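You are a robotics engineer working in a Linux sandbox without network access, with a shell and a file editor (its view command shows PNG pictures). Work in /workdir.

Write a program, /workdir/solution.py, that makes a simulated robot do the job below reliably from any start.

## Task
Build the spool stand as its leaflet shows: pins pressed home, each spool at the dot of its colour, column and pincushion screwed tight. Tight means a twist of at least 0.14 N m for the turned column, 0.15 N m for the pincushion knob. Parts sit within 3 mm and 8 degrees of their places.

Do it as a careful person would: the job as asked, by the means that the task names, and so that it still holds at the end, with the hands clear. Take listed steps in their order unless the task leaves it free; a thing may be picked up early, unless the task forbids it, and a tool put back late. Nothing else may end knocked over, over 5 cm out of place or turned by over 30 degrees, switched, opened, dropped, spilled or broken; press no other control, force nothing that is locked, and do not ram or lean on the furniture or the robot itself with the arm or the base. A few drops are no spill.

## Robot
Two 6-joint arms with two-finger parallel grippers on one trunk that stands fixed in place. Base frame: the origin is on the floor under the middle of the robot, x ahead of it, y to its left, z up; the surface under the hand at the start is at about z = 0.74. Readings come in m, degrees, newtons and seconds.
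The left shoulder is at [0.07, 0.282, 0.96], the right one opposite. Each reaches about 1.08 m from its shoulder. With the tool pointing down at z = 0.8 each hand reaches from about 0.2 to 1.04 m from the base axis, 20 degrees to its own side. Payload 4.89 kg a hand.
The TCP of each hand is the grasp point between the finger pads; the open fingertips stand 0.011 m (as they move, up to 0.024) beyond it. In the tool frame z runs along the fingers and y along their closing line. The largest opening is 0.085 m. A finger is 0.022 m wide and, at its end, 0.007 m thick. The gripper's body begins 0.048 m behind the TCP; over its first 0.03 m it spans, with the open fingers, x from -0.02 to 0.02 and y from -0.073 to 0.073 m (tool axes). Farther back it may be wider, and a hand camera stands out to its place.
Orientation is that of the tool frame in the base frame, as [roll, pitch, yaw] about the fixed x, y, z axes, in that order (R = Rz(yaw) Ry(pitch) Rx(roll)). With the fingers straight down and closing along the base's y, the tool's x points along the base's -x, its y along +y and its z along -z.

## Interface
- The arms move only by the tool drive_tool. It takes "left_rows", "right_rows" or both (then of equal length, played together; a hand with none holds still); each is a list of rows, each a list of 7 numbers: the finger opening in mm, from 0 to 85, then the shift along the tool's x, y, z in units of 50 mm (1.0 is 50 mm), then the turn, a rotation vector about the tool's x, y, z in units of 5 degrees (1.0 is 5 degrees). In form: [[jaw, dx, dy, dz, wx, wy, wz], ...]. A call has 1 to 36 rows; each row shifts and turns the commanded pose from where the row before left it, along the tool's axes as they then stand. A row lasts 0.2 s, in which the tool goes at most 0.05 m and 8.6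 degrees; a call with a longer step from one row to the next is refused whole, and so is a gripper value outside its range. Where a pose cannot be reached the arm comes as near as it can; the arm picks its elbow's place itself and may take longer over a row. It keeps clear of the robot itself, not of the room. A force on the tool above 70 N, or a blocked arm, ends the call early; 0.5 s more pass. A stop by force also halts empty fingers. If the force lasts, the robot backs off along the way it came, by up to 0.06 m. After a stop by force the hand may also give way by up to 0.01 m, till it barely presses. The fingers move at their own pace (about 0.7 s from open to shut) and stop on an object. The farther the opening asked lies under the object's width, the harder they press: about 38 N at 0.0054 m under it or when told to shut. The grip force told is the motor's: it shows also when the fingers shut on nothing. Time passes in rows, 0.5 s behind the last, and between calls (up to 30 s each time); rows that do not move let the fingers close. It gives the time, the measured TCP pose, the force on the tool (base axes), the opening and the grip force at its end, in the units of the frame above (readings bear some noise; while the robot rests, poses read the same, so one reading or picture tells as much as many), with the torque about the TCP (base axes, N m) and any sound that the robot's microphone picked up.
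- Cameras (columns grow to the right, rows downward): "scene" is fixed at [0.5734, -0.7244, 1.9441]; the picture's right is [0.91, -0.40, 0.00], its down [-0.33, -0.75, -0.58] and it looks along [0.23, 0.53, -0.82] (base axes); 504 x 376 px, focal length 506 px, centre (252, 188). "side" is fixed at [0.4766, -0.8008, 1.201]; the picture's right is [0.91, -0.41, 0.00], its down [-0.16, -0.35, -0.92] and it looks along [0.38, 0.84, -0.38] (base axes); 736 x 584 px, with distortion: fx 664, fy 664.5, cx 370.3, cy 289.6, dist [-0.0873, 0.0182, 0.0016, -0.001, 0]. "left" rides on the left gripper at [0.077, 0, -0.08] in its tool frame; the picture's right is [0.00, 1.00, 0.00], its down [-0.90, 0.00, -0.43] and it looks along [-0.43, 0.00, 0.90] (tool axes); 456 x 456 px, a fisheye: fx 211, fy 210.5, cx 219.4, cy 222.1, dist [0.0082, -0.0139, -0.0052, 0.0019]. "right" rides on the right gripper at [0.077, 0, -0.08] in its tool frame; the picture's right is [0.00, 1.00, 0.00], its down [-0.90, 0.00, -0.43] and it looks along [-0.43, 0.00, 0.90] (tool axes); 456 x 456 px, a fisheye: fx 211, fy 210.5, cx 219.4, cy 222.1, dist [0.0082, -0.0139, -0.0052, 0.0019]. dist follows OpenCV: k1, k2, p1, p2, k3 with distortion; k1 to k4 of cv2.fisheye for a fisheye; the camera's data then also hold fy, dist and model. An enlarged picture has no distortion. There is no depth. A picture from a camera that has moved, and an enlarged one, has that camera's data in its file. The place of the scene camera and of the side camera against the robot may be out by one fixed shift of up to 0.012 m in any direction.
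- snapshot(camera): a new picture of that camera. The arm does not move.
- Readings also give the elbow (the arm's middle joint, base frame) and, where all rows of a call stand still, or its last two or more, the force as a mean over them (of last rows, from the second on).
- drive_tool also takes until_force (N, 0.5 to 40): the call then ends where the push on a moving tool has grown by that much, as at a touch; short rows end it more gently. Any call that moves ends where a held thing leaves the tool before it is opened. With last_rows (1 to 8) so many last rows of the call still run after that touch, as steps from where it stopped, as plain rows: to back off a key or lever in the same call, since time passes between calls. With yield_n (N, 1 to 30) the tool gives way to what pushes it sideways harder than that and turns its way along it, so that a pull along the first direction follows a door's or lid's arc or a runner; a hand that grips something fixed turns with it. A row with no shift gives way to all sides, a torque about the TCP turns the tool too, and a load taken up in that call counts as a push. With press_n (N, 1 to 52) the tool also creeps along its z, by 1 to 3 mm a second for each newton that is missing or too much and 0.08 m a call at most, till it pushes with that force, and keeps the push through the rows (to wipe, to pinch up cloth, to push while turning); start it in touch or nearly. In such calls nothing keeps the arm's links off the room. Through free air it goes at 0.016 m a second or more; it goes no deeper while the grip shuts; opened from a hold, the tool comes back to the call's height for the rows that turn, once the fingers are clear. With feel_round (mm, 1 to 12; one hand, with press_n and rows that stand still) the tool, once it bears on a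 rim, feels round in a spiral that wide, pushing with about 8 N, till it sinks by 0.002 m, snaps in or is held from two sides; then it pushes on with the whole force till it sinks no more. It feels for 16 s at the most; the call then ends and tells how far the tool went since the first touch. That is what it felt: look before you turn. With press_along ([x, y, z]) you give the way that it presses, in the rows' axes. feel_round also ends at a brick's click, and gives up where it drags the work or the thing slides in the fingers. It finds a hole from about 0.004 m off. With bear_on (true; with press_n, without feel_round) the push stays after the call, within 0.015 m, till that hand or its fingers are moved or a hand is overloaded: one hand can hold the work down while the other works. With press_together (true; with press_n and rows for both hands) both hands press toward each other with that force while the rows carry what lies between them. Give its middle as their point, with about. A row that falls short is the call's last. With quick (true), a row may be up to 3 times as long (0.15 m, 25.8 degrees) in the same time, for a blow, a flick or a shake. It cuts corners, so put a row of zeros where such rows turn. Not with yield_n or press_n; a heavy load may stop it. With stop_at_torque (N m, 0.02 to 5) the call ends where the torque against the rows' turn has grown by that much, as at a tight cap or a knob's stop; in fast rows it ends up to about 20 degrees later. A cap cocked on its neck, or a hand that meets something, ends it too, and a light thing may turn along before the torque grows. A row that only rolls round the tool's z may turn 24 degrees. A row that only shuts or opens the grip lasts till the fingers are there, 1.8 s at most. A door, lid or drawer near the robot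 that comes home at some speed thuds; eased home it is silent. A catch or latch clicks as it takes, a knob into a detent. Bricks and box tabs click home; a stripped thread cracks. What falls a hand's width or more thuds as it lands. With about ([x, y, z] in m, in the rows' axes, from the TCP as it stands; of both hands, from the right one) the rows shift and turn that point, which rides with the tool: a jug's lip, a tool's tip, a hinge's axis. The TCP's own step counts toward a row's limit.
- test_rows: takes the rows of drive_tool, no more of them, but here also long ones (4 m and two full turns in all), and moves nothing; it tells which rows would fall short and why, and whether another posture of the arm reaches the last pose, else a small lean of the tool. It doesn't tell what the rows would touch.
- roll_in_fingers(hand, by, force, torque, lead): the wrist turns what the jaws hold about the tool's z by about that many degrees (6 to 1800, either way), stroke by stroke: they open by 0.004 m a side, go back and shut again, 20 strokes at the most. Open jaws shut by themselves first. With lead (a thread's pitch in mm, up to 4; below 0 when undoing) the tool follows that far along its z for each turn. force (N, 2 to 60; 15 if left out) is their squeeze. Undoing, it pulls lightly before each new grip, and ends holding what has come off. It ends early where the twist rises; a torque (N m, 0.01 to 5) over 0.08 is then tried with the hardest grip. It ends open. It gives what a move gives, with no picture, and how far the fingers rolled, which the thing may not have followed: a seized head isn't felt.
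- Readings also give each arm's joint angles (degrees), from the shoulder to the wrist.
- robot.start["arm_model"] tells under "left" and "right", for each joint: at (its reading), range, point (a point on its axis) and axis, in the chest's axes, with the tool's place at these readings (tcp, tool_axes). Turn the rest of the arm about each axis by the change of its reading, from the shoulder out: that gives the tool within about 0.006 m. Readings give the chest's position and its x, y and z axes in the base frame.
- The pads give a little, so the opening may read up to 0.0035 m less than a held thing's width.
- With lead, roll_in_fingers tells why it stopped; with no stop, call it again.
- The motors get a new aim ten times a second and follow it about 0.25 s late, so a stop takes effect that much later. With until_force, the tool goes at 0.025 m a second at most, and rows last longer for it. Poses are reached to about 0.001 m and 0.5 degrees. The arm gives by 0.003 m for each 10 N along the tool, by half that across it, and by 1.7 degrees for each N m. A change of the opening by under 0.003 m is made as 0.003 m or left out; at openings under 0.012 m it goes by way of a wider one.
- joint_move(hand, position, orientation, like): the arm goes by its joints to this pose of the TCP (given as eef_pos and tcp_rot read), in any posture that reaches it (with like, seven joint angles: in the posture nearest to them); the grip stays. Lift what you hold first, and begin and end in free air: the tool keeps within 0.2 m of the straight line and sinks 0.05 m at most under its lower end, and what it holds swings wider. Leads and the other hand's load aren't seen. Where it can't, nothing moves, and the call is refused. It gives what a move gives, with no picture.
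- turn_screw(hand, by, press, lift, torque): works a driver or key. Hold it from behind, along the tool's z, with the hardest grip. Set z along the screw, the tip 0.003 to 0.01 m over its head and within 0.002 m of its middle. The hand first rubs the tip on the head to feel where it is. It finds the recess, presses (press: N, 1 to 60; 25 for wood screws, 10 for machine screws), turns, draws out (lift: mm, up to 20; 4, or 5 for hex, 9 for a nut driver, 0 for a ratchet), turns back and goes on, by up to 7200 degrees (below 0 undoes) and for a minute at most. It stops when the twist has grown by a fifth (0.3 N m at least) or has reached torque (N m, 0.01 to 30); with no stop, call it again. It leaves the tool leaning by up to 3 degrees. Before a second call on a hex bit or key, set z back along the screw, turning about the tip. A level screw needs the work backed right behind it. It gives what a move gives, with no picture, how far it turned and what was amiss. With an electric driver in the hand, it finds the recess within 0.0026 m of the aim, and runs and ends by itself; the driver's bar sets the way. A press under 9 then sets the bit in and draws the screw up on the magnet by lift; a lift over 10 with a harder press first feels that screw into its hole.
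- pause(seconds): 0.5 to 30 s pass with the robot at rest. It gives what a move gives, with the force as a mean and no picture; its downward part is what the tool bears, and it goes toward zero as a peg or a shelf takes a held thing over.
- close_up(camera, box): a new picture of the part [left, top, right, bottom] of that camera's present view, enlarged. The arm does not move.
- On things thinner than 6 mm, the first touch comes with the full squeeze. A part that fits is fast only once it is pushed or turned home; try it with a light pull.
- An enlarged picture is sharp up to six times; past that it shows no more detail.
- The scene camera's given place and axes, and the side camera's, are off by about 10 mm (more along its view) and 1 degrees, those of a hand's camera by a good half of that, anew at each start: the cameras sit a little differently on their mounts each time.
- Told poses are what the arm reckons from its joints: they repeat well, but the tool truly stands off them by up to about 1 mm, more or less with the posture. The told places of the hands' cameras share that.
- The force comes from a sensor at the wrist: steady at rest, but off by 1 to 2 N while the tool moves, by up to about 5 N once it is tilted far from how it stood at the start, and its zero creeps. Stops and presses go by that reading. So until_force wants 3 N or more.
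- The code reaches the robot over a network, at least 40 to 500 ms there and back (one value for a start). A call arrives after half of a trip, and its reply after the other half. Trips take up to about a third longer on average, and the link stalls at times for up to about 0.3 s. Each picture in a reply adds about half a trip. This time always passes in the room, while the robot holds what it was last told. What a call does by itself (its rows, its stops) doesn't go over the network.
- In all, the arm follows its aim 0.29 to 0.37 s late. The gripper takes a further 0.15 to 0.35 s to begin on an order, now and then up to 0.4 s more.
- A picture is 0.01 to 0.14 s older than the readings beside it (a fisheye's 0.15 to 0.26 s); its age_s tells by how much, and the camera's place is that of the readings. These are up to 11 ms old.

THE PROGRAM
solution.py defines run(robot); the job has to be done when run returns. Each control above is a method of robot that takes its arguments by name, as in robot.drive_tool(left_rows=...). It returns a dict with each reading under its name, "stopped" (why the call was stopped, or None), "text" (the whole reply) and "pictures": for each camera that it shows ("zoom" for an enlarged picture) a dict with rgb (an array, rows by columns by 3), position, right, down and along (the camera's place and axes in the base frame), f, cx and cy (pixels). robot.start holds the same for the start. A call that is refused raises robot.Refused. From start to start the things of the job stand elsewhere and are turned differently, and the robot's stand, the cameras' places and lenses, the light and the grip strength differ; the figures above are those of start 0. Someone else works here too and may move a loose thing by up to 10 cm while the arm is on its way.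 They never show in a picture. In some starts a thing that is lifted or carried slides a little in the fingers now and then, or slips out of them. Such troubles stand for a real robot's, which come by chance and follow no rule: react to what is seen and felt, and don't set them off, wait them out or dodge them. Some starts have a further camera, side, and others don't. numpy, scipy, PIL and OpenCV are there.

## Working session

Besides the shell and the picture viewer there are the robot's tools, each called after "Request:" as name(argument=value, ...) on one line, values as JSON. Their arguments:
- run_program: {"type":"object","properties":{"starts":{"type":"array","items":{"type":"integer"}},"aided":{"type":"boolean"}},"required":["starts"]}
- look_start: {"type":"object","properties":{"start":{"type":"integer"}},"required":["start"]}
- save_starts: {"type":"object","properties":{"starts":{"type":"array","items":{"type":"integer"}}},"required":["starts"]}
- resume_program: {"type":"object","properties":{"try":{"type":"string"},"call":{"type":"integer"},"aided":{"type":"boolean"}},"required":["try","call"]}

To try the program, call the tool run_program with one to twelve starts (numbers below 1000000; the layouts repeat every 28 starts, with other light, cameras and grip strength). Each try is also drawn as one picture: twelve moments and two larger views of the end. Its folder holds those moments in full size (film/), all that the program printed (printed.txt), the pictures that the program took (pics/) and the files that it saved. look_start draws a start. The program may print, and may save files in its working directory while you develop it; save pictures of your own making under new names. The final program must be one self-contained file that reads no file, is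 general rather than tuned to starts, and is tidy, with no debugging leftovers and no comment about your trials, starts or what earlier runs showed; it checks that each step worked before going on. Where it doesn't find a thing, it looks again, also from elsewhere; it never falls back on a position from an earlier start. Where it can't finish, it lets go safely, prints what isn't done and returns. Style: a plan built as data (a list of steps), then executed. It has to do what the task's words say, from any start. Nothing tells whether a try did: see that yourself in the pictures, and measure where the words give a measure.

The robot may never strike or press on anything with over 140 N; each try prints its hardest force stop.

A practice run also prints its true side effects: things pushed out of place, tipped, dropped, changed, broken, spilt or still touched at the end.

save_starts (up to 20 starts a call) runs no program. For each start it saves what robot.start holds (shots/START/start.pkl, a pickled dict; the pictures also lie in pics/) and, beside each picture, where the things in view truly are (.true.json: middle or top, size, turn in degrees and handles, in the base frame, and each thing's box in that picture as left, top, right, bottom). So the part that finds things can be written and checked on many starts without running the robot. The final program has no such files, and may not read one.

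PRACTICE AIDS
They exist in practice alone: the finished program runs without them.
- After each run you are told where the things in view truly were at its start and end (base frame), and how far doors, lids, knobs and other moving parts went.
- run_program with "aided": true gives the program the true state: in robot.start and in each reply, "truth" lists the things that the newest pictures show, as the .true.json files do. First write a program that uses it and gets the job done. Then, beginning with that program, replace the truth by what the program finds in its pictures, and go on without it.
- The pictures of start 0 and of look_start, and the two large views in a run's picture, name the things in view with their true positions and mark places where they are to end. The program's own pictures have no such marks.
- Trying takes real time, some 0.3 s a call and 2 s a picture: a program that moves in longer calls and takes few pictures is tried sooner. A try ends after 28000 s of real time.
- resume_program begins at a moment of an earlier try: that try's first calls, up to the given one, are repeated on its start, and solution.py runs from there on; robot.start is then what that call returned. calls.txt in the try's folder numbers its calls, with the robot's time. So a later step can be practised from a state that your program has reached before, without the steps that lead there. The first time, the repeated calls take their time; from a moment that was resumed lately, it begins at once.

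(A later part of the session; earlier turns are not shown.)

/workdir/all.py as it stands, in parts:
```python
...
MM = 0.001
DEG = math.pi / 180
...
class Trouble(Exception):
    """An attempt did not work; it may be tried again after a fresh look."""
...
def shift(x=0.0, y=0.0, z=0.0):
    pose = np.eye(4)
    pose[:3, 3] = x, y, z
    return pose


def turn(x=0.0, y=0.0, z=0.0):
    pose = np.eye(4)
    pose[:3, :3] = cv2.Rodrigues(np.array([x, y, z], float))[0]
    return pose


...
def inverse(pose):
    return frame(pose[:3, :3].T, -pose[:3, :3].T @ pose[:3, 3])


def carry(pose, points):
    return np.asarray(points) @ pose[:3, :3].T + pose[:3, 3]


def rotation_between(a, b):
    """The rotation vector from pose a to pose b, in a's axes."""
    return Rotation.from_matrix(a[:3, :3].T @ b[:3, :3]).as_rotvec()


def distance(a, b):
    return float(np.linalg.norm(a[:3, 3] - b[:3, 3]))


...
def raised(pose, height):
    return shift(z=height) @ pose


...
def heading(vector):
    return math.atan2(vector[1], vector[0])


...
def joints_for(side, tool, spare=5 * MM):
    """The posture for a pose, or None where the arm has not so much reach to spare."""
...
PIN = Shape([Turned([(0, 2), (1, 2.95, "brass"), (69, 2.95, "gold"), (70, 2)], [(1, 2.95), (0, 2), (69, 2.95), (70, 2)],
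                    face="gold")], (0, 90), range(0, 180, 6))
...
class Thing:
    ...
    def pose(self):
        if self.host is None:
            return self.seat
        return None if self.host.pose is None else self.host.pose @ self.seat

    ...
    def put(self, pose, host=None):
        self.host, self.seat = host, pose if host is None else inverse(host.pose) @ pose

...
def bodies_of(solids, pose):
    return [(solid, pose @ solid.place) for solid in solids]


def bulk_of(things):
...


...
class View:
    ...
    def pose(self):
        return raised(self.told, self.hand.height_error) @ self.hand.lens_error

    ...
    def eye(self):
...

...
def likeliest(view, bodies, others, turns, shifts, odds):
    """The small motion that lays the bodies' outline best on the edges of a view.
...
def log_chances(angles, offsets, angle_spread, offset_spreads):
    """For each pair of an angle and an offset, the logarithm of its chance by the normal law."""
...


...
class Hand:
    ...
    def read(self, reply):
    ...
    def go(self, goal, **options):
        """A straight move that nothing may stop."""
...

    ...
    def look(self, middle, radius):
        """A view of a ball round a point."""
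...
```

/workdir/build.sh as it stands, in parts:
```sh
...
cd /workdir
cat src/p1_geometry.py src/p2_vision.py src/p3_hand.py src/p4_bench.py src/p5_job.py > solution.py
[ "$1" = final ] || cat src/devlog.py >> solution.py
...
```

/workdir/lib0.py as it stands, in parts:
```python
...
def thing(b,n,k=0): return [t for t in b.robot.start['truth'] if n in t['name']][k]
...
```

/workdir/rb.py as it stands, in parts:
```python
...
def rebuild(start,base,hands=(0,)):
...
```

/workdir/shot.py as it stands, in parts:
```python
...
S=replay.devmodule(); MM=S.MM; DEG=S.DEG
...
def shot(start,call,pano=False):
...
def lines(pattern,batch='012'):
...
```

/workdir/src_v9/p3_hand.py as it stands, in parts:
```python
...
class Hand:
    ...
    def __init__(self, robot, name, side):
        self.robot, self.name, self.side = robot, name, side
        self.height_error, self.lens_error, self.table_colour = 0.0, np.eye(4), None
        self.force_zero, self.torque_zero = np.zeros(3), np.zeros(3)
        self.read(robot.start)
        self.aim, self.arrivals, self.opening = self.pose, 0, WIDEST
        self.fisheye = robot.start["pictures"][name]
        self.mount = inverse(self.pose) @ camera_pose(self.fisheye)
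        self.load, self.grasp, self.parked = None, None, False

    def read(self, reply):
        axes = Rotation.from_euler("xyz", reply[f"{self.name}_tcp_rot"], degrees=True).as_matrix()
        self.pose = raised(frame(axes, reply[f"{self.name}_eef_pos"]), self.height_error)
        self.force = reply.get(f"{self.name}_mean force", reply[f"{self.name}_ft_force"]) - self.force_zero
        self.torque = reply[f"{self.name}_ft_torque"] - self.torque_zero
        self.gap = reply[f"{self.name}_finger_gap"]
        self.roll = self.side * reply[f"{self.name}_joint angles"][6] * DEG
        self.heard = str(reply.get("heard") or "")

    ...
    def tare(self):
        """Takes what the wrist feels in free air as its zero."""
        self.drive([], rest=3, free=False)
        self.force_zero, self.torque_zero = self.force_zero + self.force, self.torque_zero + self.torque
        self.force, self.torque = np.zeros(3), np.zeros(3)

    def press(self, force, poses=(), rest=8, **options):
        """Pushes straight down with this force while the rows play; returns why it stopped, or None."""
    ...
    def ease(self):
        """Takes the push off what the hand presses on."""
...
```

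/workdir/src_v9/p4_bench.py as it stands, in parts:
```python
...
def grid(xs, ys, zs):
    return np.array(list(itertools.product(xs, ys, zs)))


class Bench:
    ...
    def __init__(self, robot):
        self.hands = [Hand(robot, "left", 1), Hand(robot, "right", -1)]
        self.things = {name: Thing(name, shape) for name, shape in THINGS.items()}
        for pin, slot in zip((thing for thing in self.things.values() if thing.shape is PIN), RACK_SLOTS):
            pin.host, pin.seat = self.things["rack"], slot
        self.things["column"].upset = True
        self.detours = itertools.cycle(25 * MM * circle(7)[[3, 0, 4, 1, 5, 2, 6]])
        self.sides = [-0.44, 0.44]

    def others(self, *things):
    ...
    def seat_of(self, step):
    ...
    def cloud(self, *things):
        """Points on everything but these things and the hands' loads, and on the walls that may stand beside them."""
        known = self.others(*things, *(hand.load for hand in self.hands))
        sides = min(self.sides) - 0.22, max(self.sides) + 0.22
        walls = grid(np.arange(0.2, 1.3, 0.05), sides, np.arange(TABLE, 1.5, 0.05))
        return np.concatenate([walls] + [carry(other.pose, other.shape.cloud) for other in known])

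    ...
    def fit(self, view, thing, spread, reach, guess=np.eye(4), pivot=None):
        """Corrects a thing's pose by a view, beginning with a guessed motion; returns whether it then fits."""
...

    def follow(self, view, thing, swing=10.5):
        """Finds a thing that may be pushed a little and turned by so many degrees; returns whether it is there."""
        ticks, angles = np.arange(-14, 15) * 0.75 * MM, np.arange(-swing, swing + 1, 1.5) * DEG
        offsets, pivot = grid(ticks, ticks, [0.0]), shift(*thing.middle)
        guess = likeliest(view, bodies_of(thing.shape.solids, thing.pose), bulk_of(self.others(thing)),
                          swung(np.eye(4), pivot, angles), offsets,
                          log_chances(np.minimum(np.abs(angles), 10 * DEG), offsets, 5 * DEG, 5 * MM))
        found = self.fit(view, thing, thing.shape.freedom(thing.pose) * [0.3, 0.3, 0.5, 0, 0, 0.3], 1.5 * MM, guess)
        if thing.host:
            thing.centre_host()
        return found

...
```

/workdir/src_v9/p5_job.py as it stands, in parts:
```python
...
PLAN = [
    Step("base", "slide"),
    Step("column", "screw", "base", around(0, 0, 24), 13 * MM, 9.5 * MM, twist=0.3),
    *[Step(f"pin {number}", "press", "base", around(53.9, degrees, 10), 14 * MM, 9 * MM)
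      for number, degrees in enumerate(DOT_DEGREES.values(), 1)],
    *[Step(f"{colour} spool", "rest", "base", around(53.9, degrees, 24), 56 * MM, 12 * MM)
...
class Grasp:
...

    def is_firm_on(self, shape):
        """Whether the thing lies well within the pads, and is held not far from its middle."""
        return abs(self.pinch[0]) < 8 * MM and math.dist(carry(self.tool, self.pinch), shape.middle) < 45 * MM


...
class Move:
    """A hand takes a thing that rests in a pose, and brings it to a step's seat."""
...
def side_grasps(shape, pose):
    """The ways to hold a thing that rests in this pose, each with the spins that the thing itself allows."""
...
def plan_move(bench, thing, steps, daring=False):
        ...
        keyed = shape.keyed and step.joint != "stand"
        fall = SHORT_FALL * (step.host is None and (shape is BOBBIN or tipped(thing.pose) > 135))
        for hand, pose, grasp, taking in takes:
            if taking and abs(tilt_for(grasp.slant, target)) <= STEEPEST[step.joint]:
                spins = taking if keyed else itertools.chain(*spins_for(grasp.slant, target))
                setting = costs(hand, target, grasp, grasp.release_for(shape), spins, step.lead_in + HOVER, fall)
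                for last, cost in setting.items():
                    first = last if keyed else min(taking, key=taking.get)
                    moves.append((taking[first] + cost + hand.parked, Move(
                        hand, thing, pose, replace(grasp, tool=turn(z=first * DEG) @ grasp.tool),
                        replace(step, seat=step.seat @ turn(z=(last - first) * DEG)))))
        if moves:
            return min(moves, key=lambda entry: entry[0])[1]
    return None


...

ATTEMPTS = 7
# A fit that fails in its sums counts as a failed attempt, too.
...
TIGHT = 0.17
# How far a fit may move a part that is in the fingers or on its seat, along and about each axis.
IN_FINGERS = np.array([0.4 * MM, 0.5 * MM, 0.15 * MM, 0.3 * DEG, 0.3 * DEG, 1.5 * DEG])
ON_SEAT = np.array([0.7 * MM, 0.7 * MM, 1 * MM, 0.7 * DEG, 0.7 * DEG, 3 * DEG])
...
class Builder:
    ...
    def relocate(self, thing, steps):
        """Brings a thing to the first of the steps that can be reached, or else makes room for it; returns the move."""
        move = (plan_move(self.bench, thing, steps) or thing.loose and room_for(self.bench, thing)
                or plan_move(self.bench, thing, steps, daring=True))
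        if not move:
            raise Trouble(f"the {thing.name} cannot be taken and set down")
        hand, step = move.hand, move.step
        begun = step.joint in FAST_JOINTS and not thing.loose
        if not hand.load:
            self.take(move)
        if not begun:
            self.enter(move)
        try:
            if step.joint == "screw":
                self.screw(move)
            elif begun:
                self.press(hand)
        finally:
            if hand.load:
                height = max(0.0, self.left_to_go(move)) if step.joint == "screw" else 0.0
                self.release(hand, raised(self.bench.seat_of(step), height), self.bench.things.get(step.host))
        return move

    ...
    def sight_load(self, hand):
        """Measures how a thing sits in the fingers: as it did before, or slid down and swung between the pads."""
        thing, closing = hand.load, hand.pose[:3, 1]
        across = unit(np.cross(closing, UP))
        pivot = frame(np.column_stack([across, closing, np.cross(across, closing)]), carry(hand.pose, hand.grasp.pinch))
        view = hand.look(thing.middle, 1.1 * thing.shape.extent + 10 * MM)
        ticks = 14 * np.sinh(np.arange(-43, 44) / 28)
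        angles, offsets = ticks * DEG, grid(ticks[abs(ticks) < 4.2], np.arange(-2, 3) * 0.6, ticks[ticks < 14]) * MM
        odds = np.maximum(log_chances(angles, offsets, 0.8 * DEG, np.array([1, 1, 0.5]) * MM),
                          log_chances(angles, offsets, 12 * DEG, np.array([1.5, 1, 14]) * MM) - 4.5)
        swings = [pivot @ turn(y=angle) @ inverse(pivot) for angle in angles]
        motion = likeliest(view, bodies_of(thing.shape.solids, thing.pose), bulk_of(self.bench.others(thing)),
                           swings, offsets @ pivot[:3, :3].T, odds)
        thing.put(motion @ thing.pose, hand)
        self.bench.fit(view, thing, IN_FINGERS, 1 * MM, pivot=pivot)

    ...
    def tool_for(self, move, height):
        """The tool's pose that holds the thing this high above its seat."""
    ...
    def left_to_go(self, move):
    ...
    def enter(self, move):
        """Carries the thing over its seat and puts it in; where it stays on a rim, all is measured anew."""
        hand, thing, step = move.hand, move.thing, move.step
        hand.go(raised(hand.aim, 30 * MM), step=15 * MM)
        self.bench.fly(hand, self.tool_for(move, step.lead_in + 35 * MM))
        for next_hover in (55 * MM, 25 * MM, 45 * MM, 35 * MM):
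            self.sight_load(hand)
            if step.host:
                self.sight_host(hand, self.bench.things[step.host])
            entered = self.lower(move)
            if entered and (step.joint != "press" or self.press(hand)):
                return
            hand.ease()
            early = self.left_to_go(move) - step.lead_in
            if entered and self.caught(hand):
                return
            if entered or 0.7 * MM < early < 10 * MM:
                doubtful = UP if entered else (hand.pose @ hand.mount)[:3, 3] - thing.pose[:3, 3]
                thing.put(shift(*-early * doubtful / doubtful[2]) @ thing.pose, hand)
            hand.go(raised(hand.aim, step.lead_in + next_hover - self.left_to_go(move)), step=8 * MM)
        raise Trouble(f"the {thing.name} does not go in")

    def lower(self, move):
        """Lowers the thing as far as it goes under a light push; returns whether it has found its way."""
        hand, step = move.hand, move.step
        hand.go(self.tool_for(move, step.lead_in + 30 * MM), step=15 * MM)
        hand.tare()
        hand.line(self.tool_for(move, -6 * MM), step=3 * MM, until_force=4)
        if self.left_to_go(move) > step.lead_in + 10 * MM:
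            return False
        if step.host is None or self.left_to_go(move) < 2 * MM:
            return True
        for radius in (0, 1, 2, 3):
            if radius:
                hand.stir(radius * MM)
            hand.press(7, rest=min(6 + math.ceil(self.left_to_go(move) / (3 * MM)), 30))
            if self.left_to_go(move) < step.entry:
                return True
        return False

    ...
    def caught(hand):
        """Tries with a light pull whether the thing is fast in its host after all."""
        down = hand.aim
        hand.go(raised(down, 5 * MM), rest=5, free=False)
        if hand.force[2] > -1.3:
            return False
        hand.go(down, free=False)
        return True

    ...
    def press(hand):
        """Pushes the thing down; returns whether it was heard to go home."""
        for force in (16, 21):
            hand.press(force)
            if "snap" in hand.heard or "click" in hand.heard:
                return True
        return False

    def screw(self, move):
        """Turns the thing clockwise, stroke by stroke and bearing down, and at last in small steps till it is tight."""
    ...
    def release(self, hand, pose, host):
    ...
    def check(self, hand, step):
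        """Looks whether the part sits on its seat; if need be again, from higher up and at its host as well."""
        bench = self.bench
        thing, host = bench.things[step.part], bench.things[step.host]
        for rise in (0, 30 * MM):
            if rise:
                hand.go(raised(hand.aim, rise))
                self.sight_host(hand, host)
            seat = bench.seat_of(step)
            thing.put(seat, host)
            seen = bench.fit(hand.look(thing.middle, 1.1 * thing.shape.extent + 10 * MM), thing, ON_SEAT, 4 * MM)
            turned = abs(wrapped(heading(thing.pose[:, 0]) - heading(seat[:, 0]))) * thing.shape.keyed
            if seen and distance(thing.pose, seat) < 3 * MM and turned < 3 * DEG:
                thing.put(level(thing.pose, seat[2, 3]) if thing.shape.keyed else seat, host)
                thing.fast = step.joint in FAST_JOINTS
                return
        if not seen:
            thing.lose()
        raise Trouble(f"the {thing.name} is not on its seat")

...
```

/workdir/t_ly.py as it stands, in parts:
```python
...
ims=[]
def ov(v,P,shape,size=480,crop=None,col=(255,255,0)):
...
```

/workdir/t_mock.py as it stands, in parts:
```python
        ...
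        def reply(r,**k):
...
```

View /workdir/tmp/m.jpg

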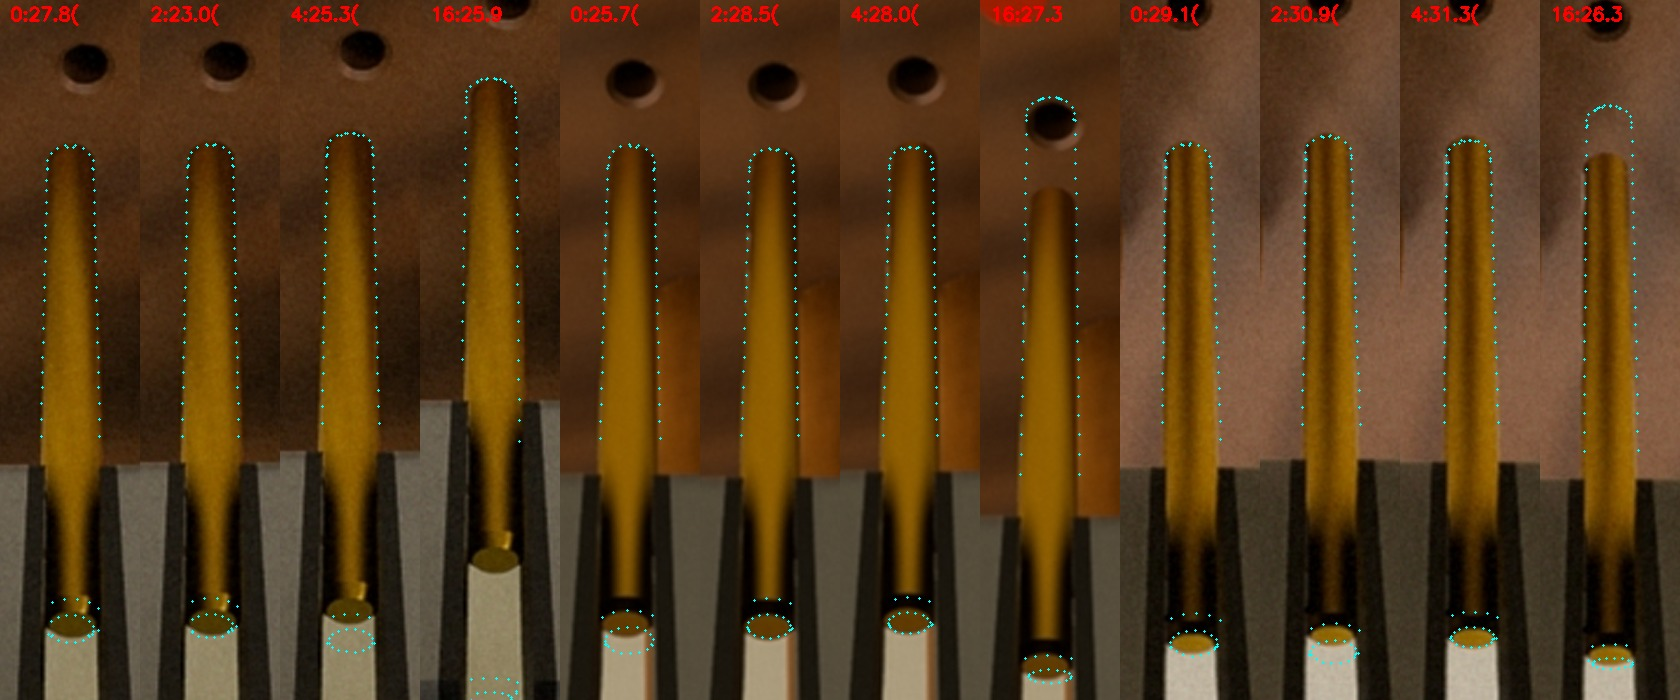

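```bash
cd /workdir; python - <<'E'
def sub(f,a,b):
    s=open(f).read(); assert s.count(a)==1,(f,a); open(f,'w').write(s.replace(a,b))
j='src/p5_job.py'; k='src/p4_bench.py'
sub(j,'''        """Measures how a thing sits in the fingers: as it did before, or slid down and swung between the pads."""''',
'''        """Measures how a thing sits in the fingers: as it did before, slid down, or also swung between the pads."""''')
sub(j,'''        odds = np.maximum(log_chances(angles, offsets, 0.8 * DEG, np.array([1, 1, 0.5]) * MM),
                          log_chances(angles, offsets, 12 * DEG, np.array([1.5, 1, 14]) * MM) - 4.5)
''','''        odds = np.max([log_chances(angles, offsets, swing * DEG, np.array(slide) * MM) - rarity
                       for swing, slide, rarity in SHIFTS_IN_FINGERS], axis=0)
''')
sub(j,'''# How far a fit may move''','''# How a thing may move in the fingers: the spreads of its swing (degrees) and its slide (mm), and how rare that is.
SHIFTS_IN_FINGERS = [(0.8, (1, 1, 0.5), 0.0), (1.2, (1, 1, 14), 3.5), (12, (1.5, 1, 14), 8.0)]
# How far a fit may move''')
sub(j,'''            hand.go(raised(hand.aim, step.lead_in + next_hover - self.left_to_go(move)), step=8 * MM)
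''','''            hand.go(raised(hand.aim, step.lead_in + next_hover - self.left_to_go(move)), step=8 * MM)
            if early >= 10 * MM:
                thing.put(hand.pose @ inverse(hand.grasp.tool), hand)
                hand.go(self.tool_for(move, step.lead_in + 55 * MM))
''')
sub(j,'for force in (16, 21):','for force in (16, 21, 27):')
sub(j,'ATTEMPTS = 7','ATTEMPTS = 10')
sub(j,'''                    moves.append((taking[first] + cost + hand.parked, Move(''','''                    moves.append((taking[first] + cost + hand.parked + 3 * grasp.hides(shape), Move(''')
sub(j,'''    def is_firm_on(self, shape):''','''    def hides(self, shape):
        """Whether the camera would see the thing only end on, in the slit between the pads."""
        return shape is PIN and self.slant >= 0

    def is_firm_on(self, shape):''')
sub(j,'''            seen = bench.fit(hand.look(thing.middle, 1.1 * thing.shape.extent + 10 * MM), thing, ON_SEAT, 4 * MM)
''','''            view = hand.look(thing.middle, 1.1 * thing.shape.extent + 10 * MM)
            guess = bench.rise_of(view, thing, step.lead_in) if step.joint == "press" else np.eye(4)
            seen = bench.fit(view, thing, ON_SEAT, 4 * MM, guess)
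''')
sub(k,'''    def follow(self, view, thing, swing=10.5):''','''    def rise_of(self, view, thing, highest):
        """The motion that takes a thing up to the height at which a view shows it."""
        ticks = np.arange(-2, 3) * 0.4 * MM
        offsets = grid(ticks, ticks, np.arange(-1 * MM, highest, 0.25 * MM))
        odds = np.maximum(log_chances(np.zeros(1), offsets, 1, np.array([0.6, 0.6, 1]) * MM),
                          log_chances(np.zeros(1), offsets, 1, np.array([0.6, 0.6, 20]) * MM) - 2.5)
        return likeliest(view, bodies_of(thing.shape.solids, thing.pose), bulk_of(self.others(thing)),
                         [np.eye(4)], offsets, odds)

    def follow(self, view, thing, swing=10.5):''')
sub(k,'self.sides = [-0.44, 0.44]','self.sides = []')
sub(k,'''        sides = min(self.sides) - 0.22, max(self.sides) + 0.22
''','''        sides = [min(-0.44, *self.sides) - 0.22, max(0.44, *self.sides) + 0.22] if self.sides else []
''')
sub(k,'return np.array(list(itertools.product(xs, ys, zs)))','return np.array(list(itertools.product(xs, ys, zs))).reshape(-1, 3)')
E
awk 'length>120' src/p*.py; ./build.sh
cat > t_rise.py <<'E'
from rb import *
from t_ly import ov
def rise(b,v,t):
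    g=b.bench.rise_of(v,t,.014); seat=t.pose; ok=b.bench.fit(v,t,S.ON_SEAT,.004,g); return g[2,3]*1000,ok,S.distance(t.pose,seat)*1000
b,at,F=rebuild(635,(.661,.164),(0,1)); B=b.bench; T=B.things
T['base'].put(S.shift(.643,.131,S.TABLE)@S.turn(z=-160*DEG)); T['column'].put(B.seat_of(S.PLAN[1]),T['base'])
for h in B.hands:
  v=at(h,337,.006); T['base'].put(S.shift(.643,.131,S.TABLE)@S.turn(z=-160*DEG)); v=at(h,350,.006); ok=B.follow(v,T['base']); v=at(h,364,.024)
  T['pin 3'].put(B.seat_of(S.PLAN[4]),T['base']); print(h.name,ok,T['base'].pose[:3,3],rise(b,v,T['pin 3']))
res=[];hi=[]
for bt in ('019','02[56]'):
  for run,call,q in lines(r'fit (pin .) share',bt):
    b,h,v=shot(run,call); t=b.bench.things[q[1]]; seat=t.pose; r=rise(b,v,t); res.append(r)
    if r[0]>1.5 or not r[1] or r[2]>2: print(run,call,q[1],r)
    t.put(S.raised(seat,-.006),t.host); hi.append(rise(b,v,t)[2])
res=np.array(res); print(len(res),np.percentile(res[:,0],[0,5,50,95,100]),np.percentile(res[:,2],[50,95,100])); print('6mm high:',np.percentile(hi,[0,2,5,10,50,100]))
E
cat > t_inh.py <<'E'
from shot import *
out={}
for bt in ('019','02[56]'):
  for run,call,q in lines(r'fit (.*) in hand share (\S+) moved \[(.*?)\] turned \[(.*?)\] at \[(.*?)\]',bt):
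    m=np.array(q[3].split(),float); t=np.array(q[4].split(),float)
    if not (q[1].startswith('pin') and (bt!='019' or np.linalg.norm(m)>1.5) or np.linalg.norm(m)>1.5 or abs(t[1])>1.5): continue
    b,h,v=shot(run,call); th=h.load; before=th.pose; b.sight_load(h); d=np.linalg.norm(th.middle*1000-np.array(q[5].split(),float))
    out[run,call]=d
    if d>.6: print(run,call,q[1],'old',m,t[1],'new',((th.middle-S.carry(before,th.shape.middle))@h.pose[:3,:3]*1000).round(1),(S.rotation_between(before,th.pose)/DEG).round(1),flush=True)
print(len(out))
E
(OMP_NUM_THREADS=1 timeout 200 python t_inh.py > tmp/inh.out 2>&1 &); OMP_NUM_THREADS=1 timeout 200 python t_rise.py; cat tmp/inh.out
```

```text
2031 solution.py
calib [ 0.0009  0.001  -0.0014] 0.00022949895968369196 [0.6616 0.1637 0.74  ] -157.8579208493769
calib [-0.0055  0.0024 -0.0024] -0.0005241980529306315 [0.6603 0.1643 0.74  ] -158.00053386514136
left True [0.6422 0.129  0.74  ] (np.float64(0.0), True, 1.6598979811628962)
right True [0.6468 0.1332 0.7401] (np.float64(0.25), True, 2.0000789451811127)
019_start601 323 pin 5 (np.float64(-0.75), True, 2.047493224209852)
019_start606 259 pin 4 (np.float64(-0.25), False, 0.0)
019_start606 262 pin 4 (np.float64(0.25), False, 0.0)
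025_start614 236 pin 2 (np.float64(-0.25), False, 0.0)
025_start614 239 pin 2 (np.float64(0.0), False, 0.0)
185 [-1.   -1.   -0.25  0.75  1.25] [0.5315 1.0159 2.0475]
6mm high: [0.     0.2665 4.1153 4.5535 5.5934 8.458 ]
019_start606 291 pin 4 old [-3.1 -0.3 -3.2] -3.2 new [-3.8 -0.2 -4.9] [-0.4  0.4  0.3]
019_start608 202 pin 2 old [ 4.1 -0.   9.3] 2.5 new [ 3.6 -0.1 11.6] [-1.3  0.8  0. ]
025_start610 247 pin 1 old [ 1.6 -0.  -3.1] -4.3 new [  8.1   0.2 -10.1] [0.7 0.7 0. ]
```

```bash
cd /workdir; cat > t_r2.py <<'E'
from rb import *
from t_ly import ov
b,at,F=rebuild(635,(.661,.164),(0,1)); B=b.bench; T=B.things; ims=[]; print(F[364],F[350])
T['base'].put(S.shift(.643,.131,S.TABLE)@S.turn(z=-160*DEG)); T['column'].put(B.seat_of(S.PLAN[1]),T['base'])
for h in B.hands:
  T['base'].put(S.shift(.643,.131,S.TABLE)@S.turn(z=-160*DEG)); v=at(h,364,.024); print(h.name,S.joints_for(h.side,h.pose)); ok=B.follow(v,T['base']); print(ok,T['base'].pose[:3,3])
  t=T['pin 3']; t.put(B.seat_of(S.PLAN[4]),T['base']); g=B.rise_of(v,t,.014); print(g[:3,3])
  ims.append(ov(v,t.pose,S.PIN,600,crop=120)[0][:,150:450]); ims.append(ov(v,S.raised(t.pose,.006),S.PIN,600,crop=120)[0][:,150:450])
b,h,v=shot('025_start610',247); th=h.load; ims.append(ov(v,th.pose,S.PIN,600,crop=200,col=(0,255,0))[0][:,150:450]); b.sight_load(h); ims.append(ov(v,th.pose,S.PIN,600,crop=200)[0][:,150:450])
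cv2.imwrite('tmp/m.jpg',np.hstack(ims),[1,92])
E
python t_r2.py; cat tmp/inh.out; W=150 ./lg 025_start610 238 262; W=150 ./lg 025_start614 214 240
```

```text
calib [ 0.0009  0.001  -0.0014] 0.00022949895968369196 [0.6616 0.1637 0.74  ] -157.8579208493769
calib [-0.0055  0.0024 -0.0024] -0.0005241980529306315 [0.6603 0.1643 0.74  ] -158.00053386514136
runs/029_start635/pics/406_zoom.json runs/029_start635/pics/392_zoom.json
left [-0.3012  0.7216  1.917  -0.2113  0.1246  2.6683]
True [0.6429 0.1285 0.7399]
[-0.0004  0.      0.001 ]
right [ 0.4684  0.9256  1.7891 -0.0645  0.2352  1.8931]
True [0.6478 0.1325 0.74  ]
[-0.0008  0.0004  0.0008]
019_start606 291 pin 4 old [-3.1 -0.3 -3.2] -3.2 new [-3.8 -0.2 -4.9] [-0.4  0.4  0.3]
019_start608 202 pin 2 old [ 4.1 -0.   9.3] 2.5 new [ 3.6 -0.1 11.6] [-1.3  0.8  0. ]
025_start610 247 pin 1 old [ 1.6 -0.  -3.1] -4.3 new [  8.1   0.2 -10.1] [0.7 0.7 0. ]
025_start612 68 column old [ 1.6 -0.3  0.2] 2.4 new [ 0.1 -0.1 -0.8] [-0.3  0.2  0.1]
025_start614 219 pin 2 old [4.7 0.3 1.7] 9.8 new [ 3.9  0.  17.7] [ 0.6 -0.  -0. ]
[238 627s] fit base share 0.96 moved [-0.3 0.1 -0. ] turned [0. 0. 0.] at [740.4 -0.4 751.9] 
[239 630s] r n5 [756.6 -72.6 859.1] roll 44.5 F [-1. 0. 1.4] Tz -0.12 gap 6.1 
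[240 632s] r n3 [756.6 -72.6 859.1] roll 44.5 F [-1.2 0. 1.5] Tz -0.13 gap 6.1 
[241 635s] r n16 {until_force: 4} [756.5 -72.1 823.8] roll 44.1 F [-2.1 -0.3 3. ] Tz -0.19 gap 6.1 STOP15 force
[241 635s] left -0.8
[242 638s] r n8 {press_n: 17.49} [757.5 -72.2 823.3] roll 43.7 F [-2.1 -0.7 15.5] Tz -0.2 gap 6.1 
[243 640s] r n8 {press_n: 22.49} [757.3 -72.3 817.6] roll 43.6 F [-1.8 -0.2 18.3] Tz -0.17 gap 6.1 
[243 640s] left -6.8
[244 642s] r n3 [757.1 -72.2 817.8] roll 44.0 F [-0.9 1.1 2.9] Tz -0.01 gap 6.1 
[245 644s] r n6 [757. -71.9 822.8] roll 44.0 F [-0.7 0.6 1.3] Tz -0.04 gap 6.1 
[245 644s] caught False [ 0.6 0.6 -0.2]
[245 644s] left -1.7
[247 646s] fit pin 1 in hand share 0.50 moved [ 1.6 -0. -3.1] turned [ 0.2 -4.3 -0.6] at [739.4 -54.4 827.5] 
[248 646s] fit base share 1.00 moved [ 0.1 -0.1 0. ] turned [ 0. 0. -0.] at [740.4 -0.4 751.9] 
[249 649s] r n3 [757.6 -73.7 852.9] roll 41.8 F [-1.4 0.5 1.4] Tz -0.1 gap 6.1 
[250 650s] r n3 [757.6 -73.6 853. ] roll 41.8 F [-0.9 0.5 1.4] Tz -0.1 gap 6.1 
[251 654s] r n16 {until_force: 4} [757.4 -73.8 814.2] roll 41.7 F [-1.4 -0.2 3.9] Tz -0.09 gap 6.1 STOP16 force
[251 654s] left -5.1
[252 657s] r n8 {press_n: 17.4} [758.4 -74.3 807.7] roll 41.2 F [-2.7 -0.1 11.8] Tz -0.15 gap 6.1 
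[253 660s] r n8 {press_n: 22.4} [756.8 -73.4 793.5] roll 41.7 F [-2.3 0. 15.7] Tz -0.19 gap 0.0 STOP8 the held thing left the tool; the commanded pose
[253 660s] TROUBLE the pin 1 slipped out of the fingers
[253 660s] PREPARE
[254 661s] r n1 [756.8 -73.4 793.6] roll 41.7 F [-2. 0.5 2.5] Tz -0.16 gap 19.9 
[214 561s] r n3 [686.3 199.2 881.6] roll -22.5 F [ 0.5 -1. -0.3] Tz 0.02 gap 23.9 
[215 565s] r n17 {until_force: 5} [685.4 197.7 811.7] roll -22.5 F [ 0.4 -0. -0.6] Tz 0.0 gap 23.9 
[216 566s] r n1 [685.4 197.7 811.8] roll -23.0 F [ 0. 0.4 -0.5] Tz -0.03 gap 6.0 
[217 568s] r n5 [685.6 197.9 841.9] roll -23.0 F [-0.2 0. -0.5] Tz -0.04 gap 6.0 
[219 572s] fit pin 2 in hand share 0.68 moved [4.7 0.3 1.7] turned [-0. 9.8 0.6] at [688.6 -24.7 831.3] 
[220 572s] fit base share 0.84 moved [-0.2 -0. -0.3] turned [ 0. 0. -0.] at [740.3 1.6 751.8] 
[221 576s] r n4 [689.1 -24.7 852.8] roll -6.0 F [0.5 0.5 0. ] Tz -0.04 gap 6.0 
[222 577s] r n3 [689.1 -24.7 852.8] roll -6.0 F [ 0.9 0.6 -0.5] Tz -0.04 gap 6.0 
[223 578s] r n16 {until_force: 4} [689.8 -24.5 845.8] roll -6.0 F [ 0.1 -0.2 1.4] Tz -0.03 gap 6.0 STOP5 force
[223 578s] left 26.8
[224 580s] r n6 [689.4 -24.5 850.9] roll -6.0 F [ 0.4 0.4 -0.3] Tz -0.03 gap 6.0 
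[224 580s] caught False [-0.5 -0.2 0.2]
[224 580s] left 31.9
[226 582s] fit pin 2 in hand share 0.67 moved [-0.1 -0.1 0. ] turned [-0.1 0.5 0.1] at [692.4 -23.1 853.6] 
[227 582s] fit base share 0.84 moved [0.4 0. 0.2] turned [ 0. 0. -0.1] at [740.7 1.6 752. ] 
[228 586s] r n5 [689. -23.9 853. ] roll -5.9 F [ 0.3 0.3 -0. ] Tz -0.01 gap 6.0 
[229 587s] r n3 [689. -23.9 853. ] roll -5.9 F [0.1 0.3 0.1] Tz -0.01 gap 6.0 
[230 589s] r n16 {until_force: 4} [688.9 -23.9 845.7] roll -5.9 F [0.5 0.4 0.8] Tz 0.0 gap 6.0 STOP5 force
[230 589s] left 26.6
[231 591s] r n6 [689. -24.1 850.5] roll -5.9 F [ 0.2 0.5 -1.3] Tz -0.07 gap 6.0 
[232 592s] r n3 [689. -23.9 845.8] roll -5.9 F [0.6 0.1 0.8] Tz -0.02 gap 6.0 
[232 592s] caught True [ 0.5 -0.2 0.6]
[232 592s] release pin 2 at [692.4 -22.3 750. ]
[233 593s] r n1 [689. -24. 845.8] roll -5.9 F [0.7 0.1 0.3] Tz -0.03 gap 23.9 
[235 595s] fit base share 0.86 moved [-0.2 -0.2 0. ] turned [0. 0. 0.1] at [740.6 1.4 752. ] 
[236 595s] fit pin 2 share 0.24 moved [0. 0. 0.] turned [0. 0. 0.] at [692.3 -22.6 785. ] 
[237 598s] r n4 [688.5 -24.1 945.5] roll -5.9 F [ 0.4 -0.1 0. ] Tz -0.03 gap 23.9 
[238 598s] fit base share 0.88 moved [-0.1 -0. 0. ] turned [0. 0. 0.] at [740.4 1.4 752.1] 
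[239 598s] fit pin 2 share 0.18 moved [0. 0. 0.] turned [0. 0. 0.] at [692.2 -22.6 785.1] 
[239 598s] TROUBLE the pin 2 is not on its seat
[239 598s] PREPARE
```

View /workdir/tmp/m.jpg

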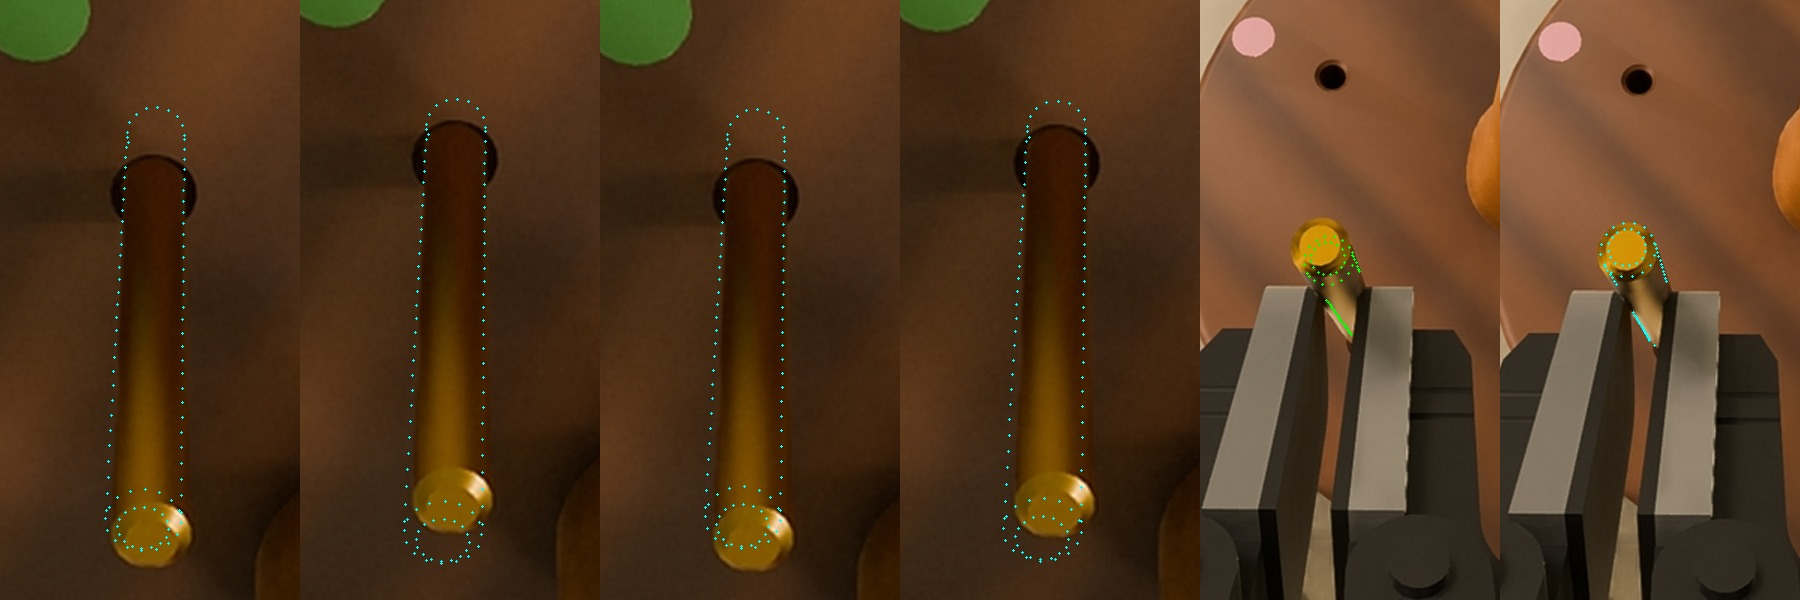

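```bash
cd /workdir; cat tmp/inh.out; grep -l "caught True" runs/*/log.txt | head -20; for f in $(grep -l "caught True" runs/0[12]*/log.txt); do echo == $f; grep -B9 "caught True" $f | cut -c1-150 | grep -v "fit base" | tail -22; done | head -120; echo; cat runs/01[3-9]*/log.txt runs/02[56]*/log.txt | grep "snap" | grep -o "{'[a-z_]*': [0-9]*" | sort | uniq -c; grep -h "snap" runs/02[56]*/log.txt | grep -o "F \[.*\] Tz" | awk '{print $(NF-1)}' | tr -d ']' | sort -n | sed -n '1p;30p;60p;90p;$p'
```

```text
019_start606 291 pin 4 old [-3.1 -0.3 -3.2] -3.2 new [-3.8 -0.2 -4.9] [-0.4  0.4  0.3]
019_start608 202 pin 2 old [ 4.1 -0.   9.3] 2.5 new [ 3.6 -0.1 11.6] [-1.3  0.8  0. ]
025_start610 247 pin 1 old [ 1.6 -0.  -3.1] -4.3 new [  8.1   0.2 -10.1] [0.7 0.7 0. ]
025_start612 68 column old [ 1.6 -0.3  0.2] 2.4 new [ 0.1 -0.1 -0.8] [-0.3  0.2  0.1]
025_start614 219 pin 2 old [4.7 0.3 1.7] 9.8 new [ 3.9  0.  17.7] [ 0.6 -0.  -0. ]
runs/019_start606/log.txt
runs/025_start614/log.txt
== runs/019_start606/log.txt
[247 626s]     l n5  [746.1 272.1 842.8] roll -75.6 F [ 0.5 -0.  -0.5] Tz -0.05 gap 5.9 gf 32.1  
[249 631s]   fit pin 4 in hand share 0.41 moved [ 0.3 -0.  -0.1] turned [-0.  1. -0.] at [670.7  15.2 834.6] 
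[251 634s]     l n3  [671.1  14.1 855.1] roll 52.8 F [0.2 0.7 5.3] Tz -0.01 gap 5.9 gf 32.9  
[252 635s]     l n3  [671.   14.  855.1] roll 52.8 F [0.2 0.9 6. ] Tz -0.01 gap 5.9 gf 32.2  
[253 636s]     l n17 {'until_force': 4} [671.1  13.6 855.1] roll 52.8 F [-0.1 -0.1  0.1] Tz 0.01 gap 5.9 gf 32.8 stopped in row 3 (left hand): the for
[253 636s]       left 37.8
[254 638s]     l n6  [670.5  14.6 860.2] roll 52.8 F [-0.5  0.  -0.6] Tz -0.02 gap 5.9 gf 31.9  
[255 640s]     l n3  [670.5  14.5 854.7] roll 52.8 F [-0.   0.4  0.1] Tz -0.01 gap 5.9 gf 32.2  
[255 640s]    caught True [-0.2 -0.5 -5.8]
== runs/025_start614/log.txt
[224 580s]       left 31.9
[226 582s]   fit pin 2 in hand share 0.67 moved [-0.1 -0.1  0. ] turned [-0.1  0.5  0.1] at [692.4 -23.1 853.6] 
[228 586s]     r n5  [689.  -23.9 853. ] roll -5.9 F [ 0.3  0.3 -0. ] Tz -0.01 gap 6.0 gf 19.8  
[229 587s]     r n3  [689.  -23.9 853. ] roll -5.9 F [0.1 0.3 0.1] Tz -0.01 gap 6.0 gf 19.6  
[230 589s]     r n16 {'until_force': 4} [688.9 -23.9 845.7] roll -5.9 F [0.5 0.4 0.8] Tz 0.0 gap 6.0 gf 20.0 stopped in row 5 (right hand): the force 
[230 589s]       left 26.6
[231 591s]     r n6  [689.  -24.1 850.5] roll -5.9 F [ 0.2  0.5 -1.3] Tz -0.07 gap 6.0 gf 19.3  
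[232 592s]     r n3  [689.  -23.9 845.8] roll -5.9 F [0.6 0.1 0.8] Tz -0.02 gap 6.0 gf 19.7  
[232 592s]    caught True [ 0.5 -0.2  0.6]

    297 {'heard': 
     16 {'press_n': 14
    100 {'press_n': 15
    151 {'press_n': 16
     28 {'press_n': 17
      2 {'press_n': 22

10.8
11.8
12.5
13.9
```

```bash
cd /workdir; pkill -f t_inh; python - <<'E'
def sub(f,a,b):
    s=open(f).read(); assert s.count(a)==1,(f,a); open(f,'w').write(s.replace(a,b))
j='src/p5_job.py'; k='src/p4_bench.py'; h='src/p3_hand.py'
s=open(k).read(); a=s.index('    def rise_of'); b=s.index('    def follow'); open(k,'w').write(s[:a]+s[b:])
sub(j,'''            view = hand.look(thing.middle, 1.1 * thing.shape.extent + 10 * MM)
            guess = bench.rise_of(view, thing, step.lead_in) if step.joint == "press" else np.eye(4)
            seen = bench.fit(view, thing, ON_SEAT, 4 * MM, guess)
''','''            seen = bench.fit(hand.look(thing.middle, 1.1 * thing.shape.extent + 10 * MM), thing, ON_SEAT, 4 * MM)
''')
sub(j,'for force in (16, 21, 27):','for force in (16, 21):')
sub(j,'''        if not begun:
            self.enter(move)
        try:
            if step.joint == "screw":
                self.screw(move)
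            elif begun:
                self.press(hand)
''','''        if not begun or step.joint == "press" and not (self.press(hand) or self.caught(hand)):
            self.enter(move)
        try:
            if step.joint == "screw":
                self.screw(move)
''')
sub(j,'''            if entered and self.caught(hand):
                return
''','''            if entered and self.caught(hand):
                self.release(hand, self.bench.seat_of(step), self.bench.things[step.host])
                raise Trouble(f"the {thing.name} sticks but was not heard to go home")
''')
sub(j,'''        down = hand.aim
''','''        hand.ease()
        down = hand.aim
''')
sub(j,'''        hand.go(self.tool_for(move, step.lead_in + 30 * MM), step=15 * MM)
        hand.tare()
''','''        hand.go(self.tool_for(move, step.lead_in + 30 * MM), step=15 * MM)
        hand.tare()
''')
sub(h,'''        self.force_zero, self.torque_zero = np.zeros(3), np.zeros(3)
''','''        self.force_zero, self.torque_zero, self.heard = np.zeros(3), np.zeros(3), ""
''')
sub(h,'''self.heard = str(reply.get("heard") or "")''','''self.heard += str(reply.get("heard") or "")''')
sub(h,'''        """Takes what the wrist feels in free air as its zero."""''','''        """Takes what the wrist feels in free air as its zero, and begins to listen anew."""''')
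sub(h,'''        self.force, self.torque = np.zeros(3), np.zeros(3)
''','''        self.force, self.torque, self.heard = np.zeros(3), np.zeros(3), ""
''')
E
awk 'length>120' src/p*.py; ./build.sh; grep -n "def enter" -A32 src/p5_job.py; grep -n "heard" src/*.py; grep -n "^def " t_mock.py; grep -n "start" t_mock.py | head -20
cat > t_638.py <<'E'
from rb import *
b,at,F=rebuild(638,(.796,.052)); B=b.bench; T=B.things; h=B.hands[0]
T['base'].put(S.shift(.742,-.001,S.TABLE)@S.turn(z=S.heading(T['base'].pose[:,0])-1*DEG)); T['column'].put(B.seat_of(S.PLAN[1]),T['base'])
pin=T['pin 1']; pin.host=None; pin.seat=S.shift(.7853,.2405,.746)
g=[g for g,sp in S.side_grasps(S.PIN,pin.pose) if g.slant==-15][0]; h.load,h.grasp=pin,g; pin.host=h
for dx in (-1.5,-.7,0,.7,1.5):
  for dz in (-.6,.6):
    pin.seat=S.inverse(g.tool)@S.shift(dx*MM,0,dz*MM); v=at(h,167,.006); b.sight_load(h); print(dx,dz,pin.pose[:3,3],pin.pose[:3,2].round(3))
E
python t_638.py; sed -i "s/for bt in ('019','02\[56\]')/for bt in ('026',)/" t_inh.py; (OMP_NUM_THREADS=1 timeout 200 python t_inh.py > tmp/inh.out 2>&1 &)
```

```text
2020 solution.py
442:    def enter(self, move):
443-        """Carries the thing over its seat and puts it in; where it stays on a rim, all is measured anew."""
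444-        hand, thing, step = move.hand, move.thing, move.step
445-        hand.go(raised(hand.aim, 30 * MM), step=15 * MM)
446-        self.bench.fly(hand, self.tool_for(move, step.lead_in + 35 * MM))
447-        for next_hover in (55 * MM, 25 * MM, 45 * MM, 35 * MM):
448-            self.sight_load(hand)
449-            if step.host:
450-                self.sight_host(hand, self.bench.things[step.host])
451-            entered = self.lower(move)
452-            if entered and (step.joint != "press" or self.press(hand)):
453-                return
454-            hand.ease()
455-            early = self.left_to_go(move) - step.lead_in
456-            if entered and self.caught(hand):
457-                self.release(hand, self.bench.seat_of(step), self.bench.things[step.host])
458-                raise Trouble(f"the {thing.name} sticks but was not heard to go home")
459-            if entered or 0.7 * MM < early < 10 * MM:
460-                doubtful = UP if entered else (hand.pose @ hand.mount)[:3, 3] - thing.pose[:3, 3]
461-                thing.put(shift(*-early * doubtful / doubtful[2]) @ thing.pose, hand)
462-            hand.go(raised(hand.aim, step.lead_in + next_hover - self.left_to_go(move)), step=8 * MM)
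463-            if early >= 10 * MM:
464-                thing.put(hand.pose @ inverse(hand.grasp.tool), hand)
465-                hand.go(self.tool_for(move, step.lead_in + 55 * MM))
466-        raise Trouble(f"the {thing.name} does not go in")
467-
468-    def lower(self, move):
469-        """Lowers the thing as far as it goes under a light push; returns whether it has found its way."""
470-        hand, step = move.hand, move.step
471-        hand.go(self.tool_for(move, step.lead_in + 30 * MM), step=15 * MM)
472-        hand.tare()
473-        hand.line(self.tool_for(move, -6 * MM), step=3 * MM, until_force=4)
474-        if self.left_to_go(move) > step.lead_in + 10 * MM:
src/devlog.py:73:_HAND = ('height_error', 'lens_error', 'table_colour', 'force_zero', 'torque_zero', 'aim', 'pose', 'opening', 'gap', 'roll', 'mount', 'parked', 'force', 'torque', 'heard', 'arrivals')
src/p3_hand.py:91:        self.force_zero, self.torque_zero, self.heard = np.zeros(3), np.zeros(3), ""
src/p3_hand.py:105:        self.heard += str(reply.get("heard") or "")
src/p3_hand.py:164:        self.force, self.torque, self.heard = np.zeros(3), np.zeros(3), ""
src/p5_job.py:458:                raise Trouble(f"the {thing.name} sticks but was not heard to go home")
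src/p5_job.py:499:        """Pushes the thing down; returns whether it was heard to go home."""
src/p5_job.py:502:            if "snap" in hand.heard or "click" in hand.heard:
7:def make(s, fails=0):
8:    fb=t_dry.fake_bench(s); st=truthlib.start(s%28)
12:        start=st; t=0.0; longest=0; turned=0; fails=0
calib [-0.0008 -0.0021 -0.001 ] -0.00020360787502967282 [0.7968 0.0529 0.74  ] -91.24965497954362
-1.5 -0.6 [ 0.7431 -0.0542  0.7837] [0.004 0.015 1.   ]
-1.5 0.6 [ 0.7419 -0.0562  0.7871] [0.017 0.043 0.999]
-0.7 -0.6 [ 0.743  -0.0542  0.7838] [0.002 0.012 1.   ]
-0.7 0.6 [ 0.7421 -0.0558  0.7865] [0.007 0.026 1.   ]
0 -0.6 [ 0.7413 -0.0571  0.7886] [0.018 0.046 0.999]
0 0.6 [ 0.7429 -0.0545  0.7843] [-0.001  0.009  1.   ]
0.7 -0.6 [ 0.7418 -0.0563  0.7873] [0.007 0.027 1.   ]
0.7 0.6 [ 0.7419 -0.0562  0.7871] [0.005 0.023 1.   ]
1.5 -0.6 [ 0.7426 -0.055   0.7853] [-0.007 -0.002  1.   ]
1.5 0.6 [ 0.7419 -0.0563  0.7872] [0.004 0.023 1.   ]
```

Request:
save_starts(starts=[700,701,702,703,704,705,706,707,708,709,710,711,712,713,714,715,716,717,718,719])

```text
shots/700: start.pkl, pics/000_scene.true.json, pics/000_right.true.json, pics/000_left.true.json, pics/000_side.true.json
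shots/701: start.pkl, pics/000_scene.true.json, pics/000_right.true.json, pics/000_left.true.json, pics/000_side.true.json
shots/702: start.pkl, pics/000_scene.true.json, pics/000_right.true.json, pics/000_left.true.json, pics/000_side.true.json
shots/703: start.pkl, pics/000_scene.true.json, pics/000_right.true.json, pics/000_left.true.json, pics/000_side.true.json
shots/704: start.pkl, pics/000_scene.true.json, pics/000_right.true.json, pics/000_left.true.json, pics/000_side.true.json
shots/705: start.pkl, pics/000_scene.true.json, pics/000_right.true.json, pics/000_left.true.json, pics/000_side.true.json
shots/706: start.pkl, pics/000_scene.true.json, pics/000_right.true.json, pics/000_left.true.json, pics/000_side.true.json
shots/707: start.pkl, pics/000_scene.true.json, pics/000_right.true.json, pics/000_left.true.json, pics/000_side.true.json
shots/708: start.pkl, pics/000_scene.true.json, pics/000_right.true.json, pics/000_left.true.json, pics/000_side.true.json
shots/709: start.pkl, pics/000_scene.true.json, pics/000_right.true.json, pics/000_left.true.json, pics/000_side.true.json
shots/710: start.pkl, pics/000_scene.true.json, pics/000_right.true.json, pics/000_left.true.json, pics/000_side.true.json
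shots/711: start.pkl, pics/000_scene.true.json, pics/000_right.true.json, pics/000_left.true.json, pics/000_side.true.json
shots/712: start.pkl, pics/000_scene.true.json, pics/000_right.true.json, pics/000_left.true.json, pics/000_side.true.json
shots/713: start.pkl, pics/000_scene.true.json, pics/000_right.true.json, pics/000_left.true.json, pics/000_side.true.json
shots/714: start.pkl, pics/000_scene.true.json, pics/000_right.true.json, pics/000_left.true.json, pics/000_side.true.json
shots/715: start.pkl, pics/000_scene.true.json, pics/000_right.true.json, pics/000_left.true.json, pics/000_side.true.json
shots/716: start.pkl, pics/000_scene.true.json, pics/000_right.true.json, pics/000_left.true.json, pics/000_side.true.json
shots/717: start.pkl, pics/000_scene.true.json, pics/000_right.true.json, pics/000_left.true.json, pics/000_side.true.json
shots/718: start.pkl, pics/000_scene.true.json, pics/000_right.true.json, pics/000_left.true.json, pics/000_side.true.json
shots/719: start.pkl, pics/000_scene.true.json, pics/000_right.true.json, pics/000_left.true.json, pics/000_side.true.json
```

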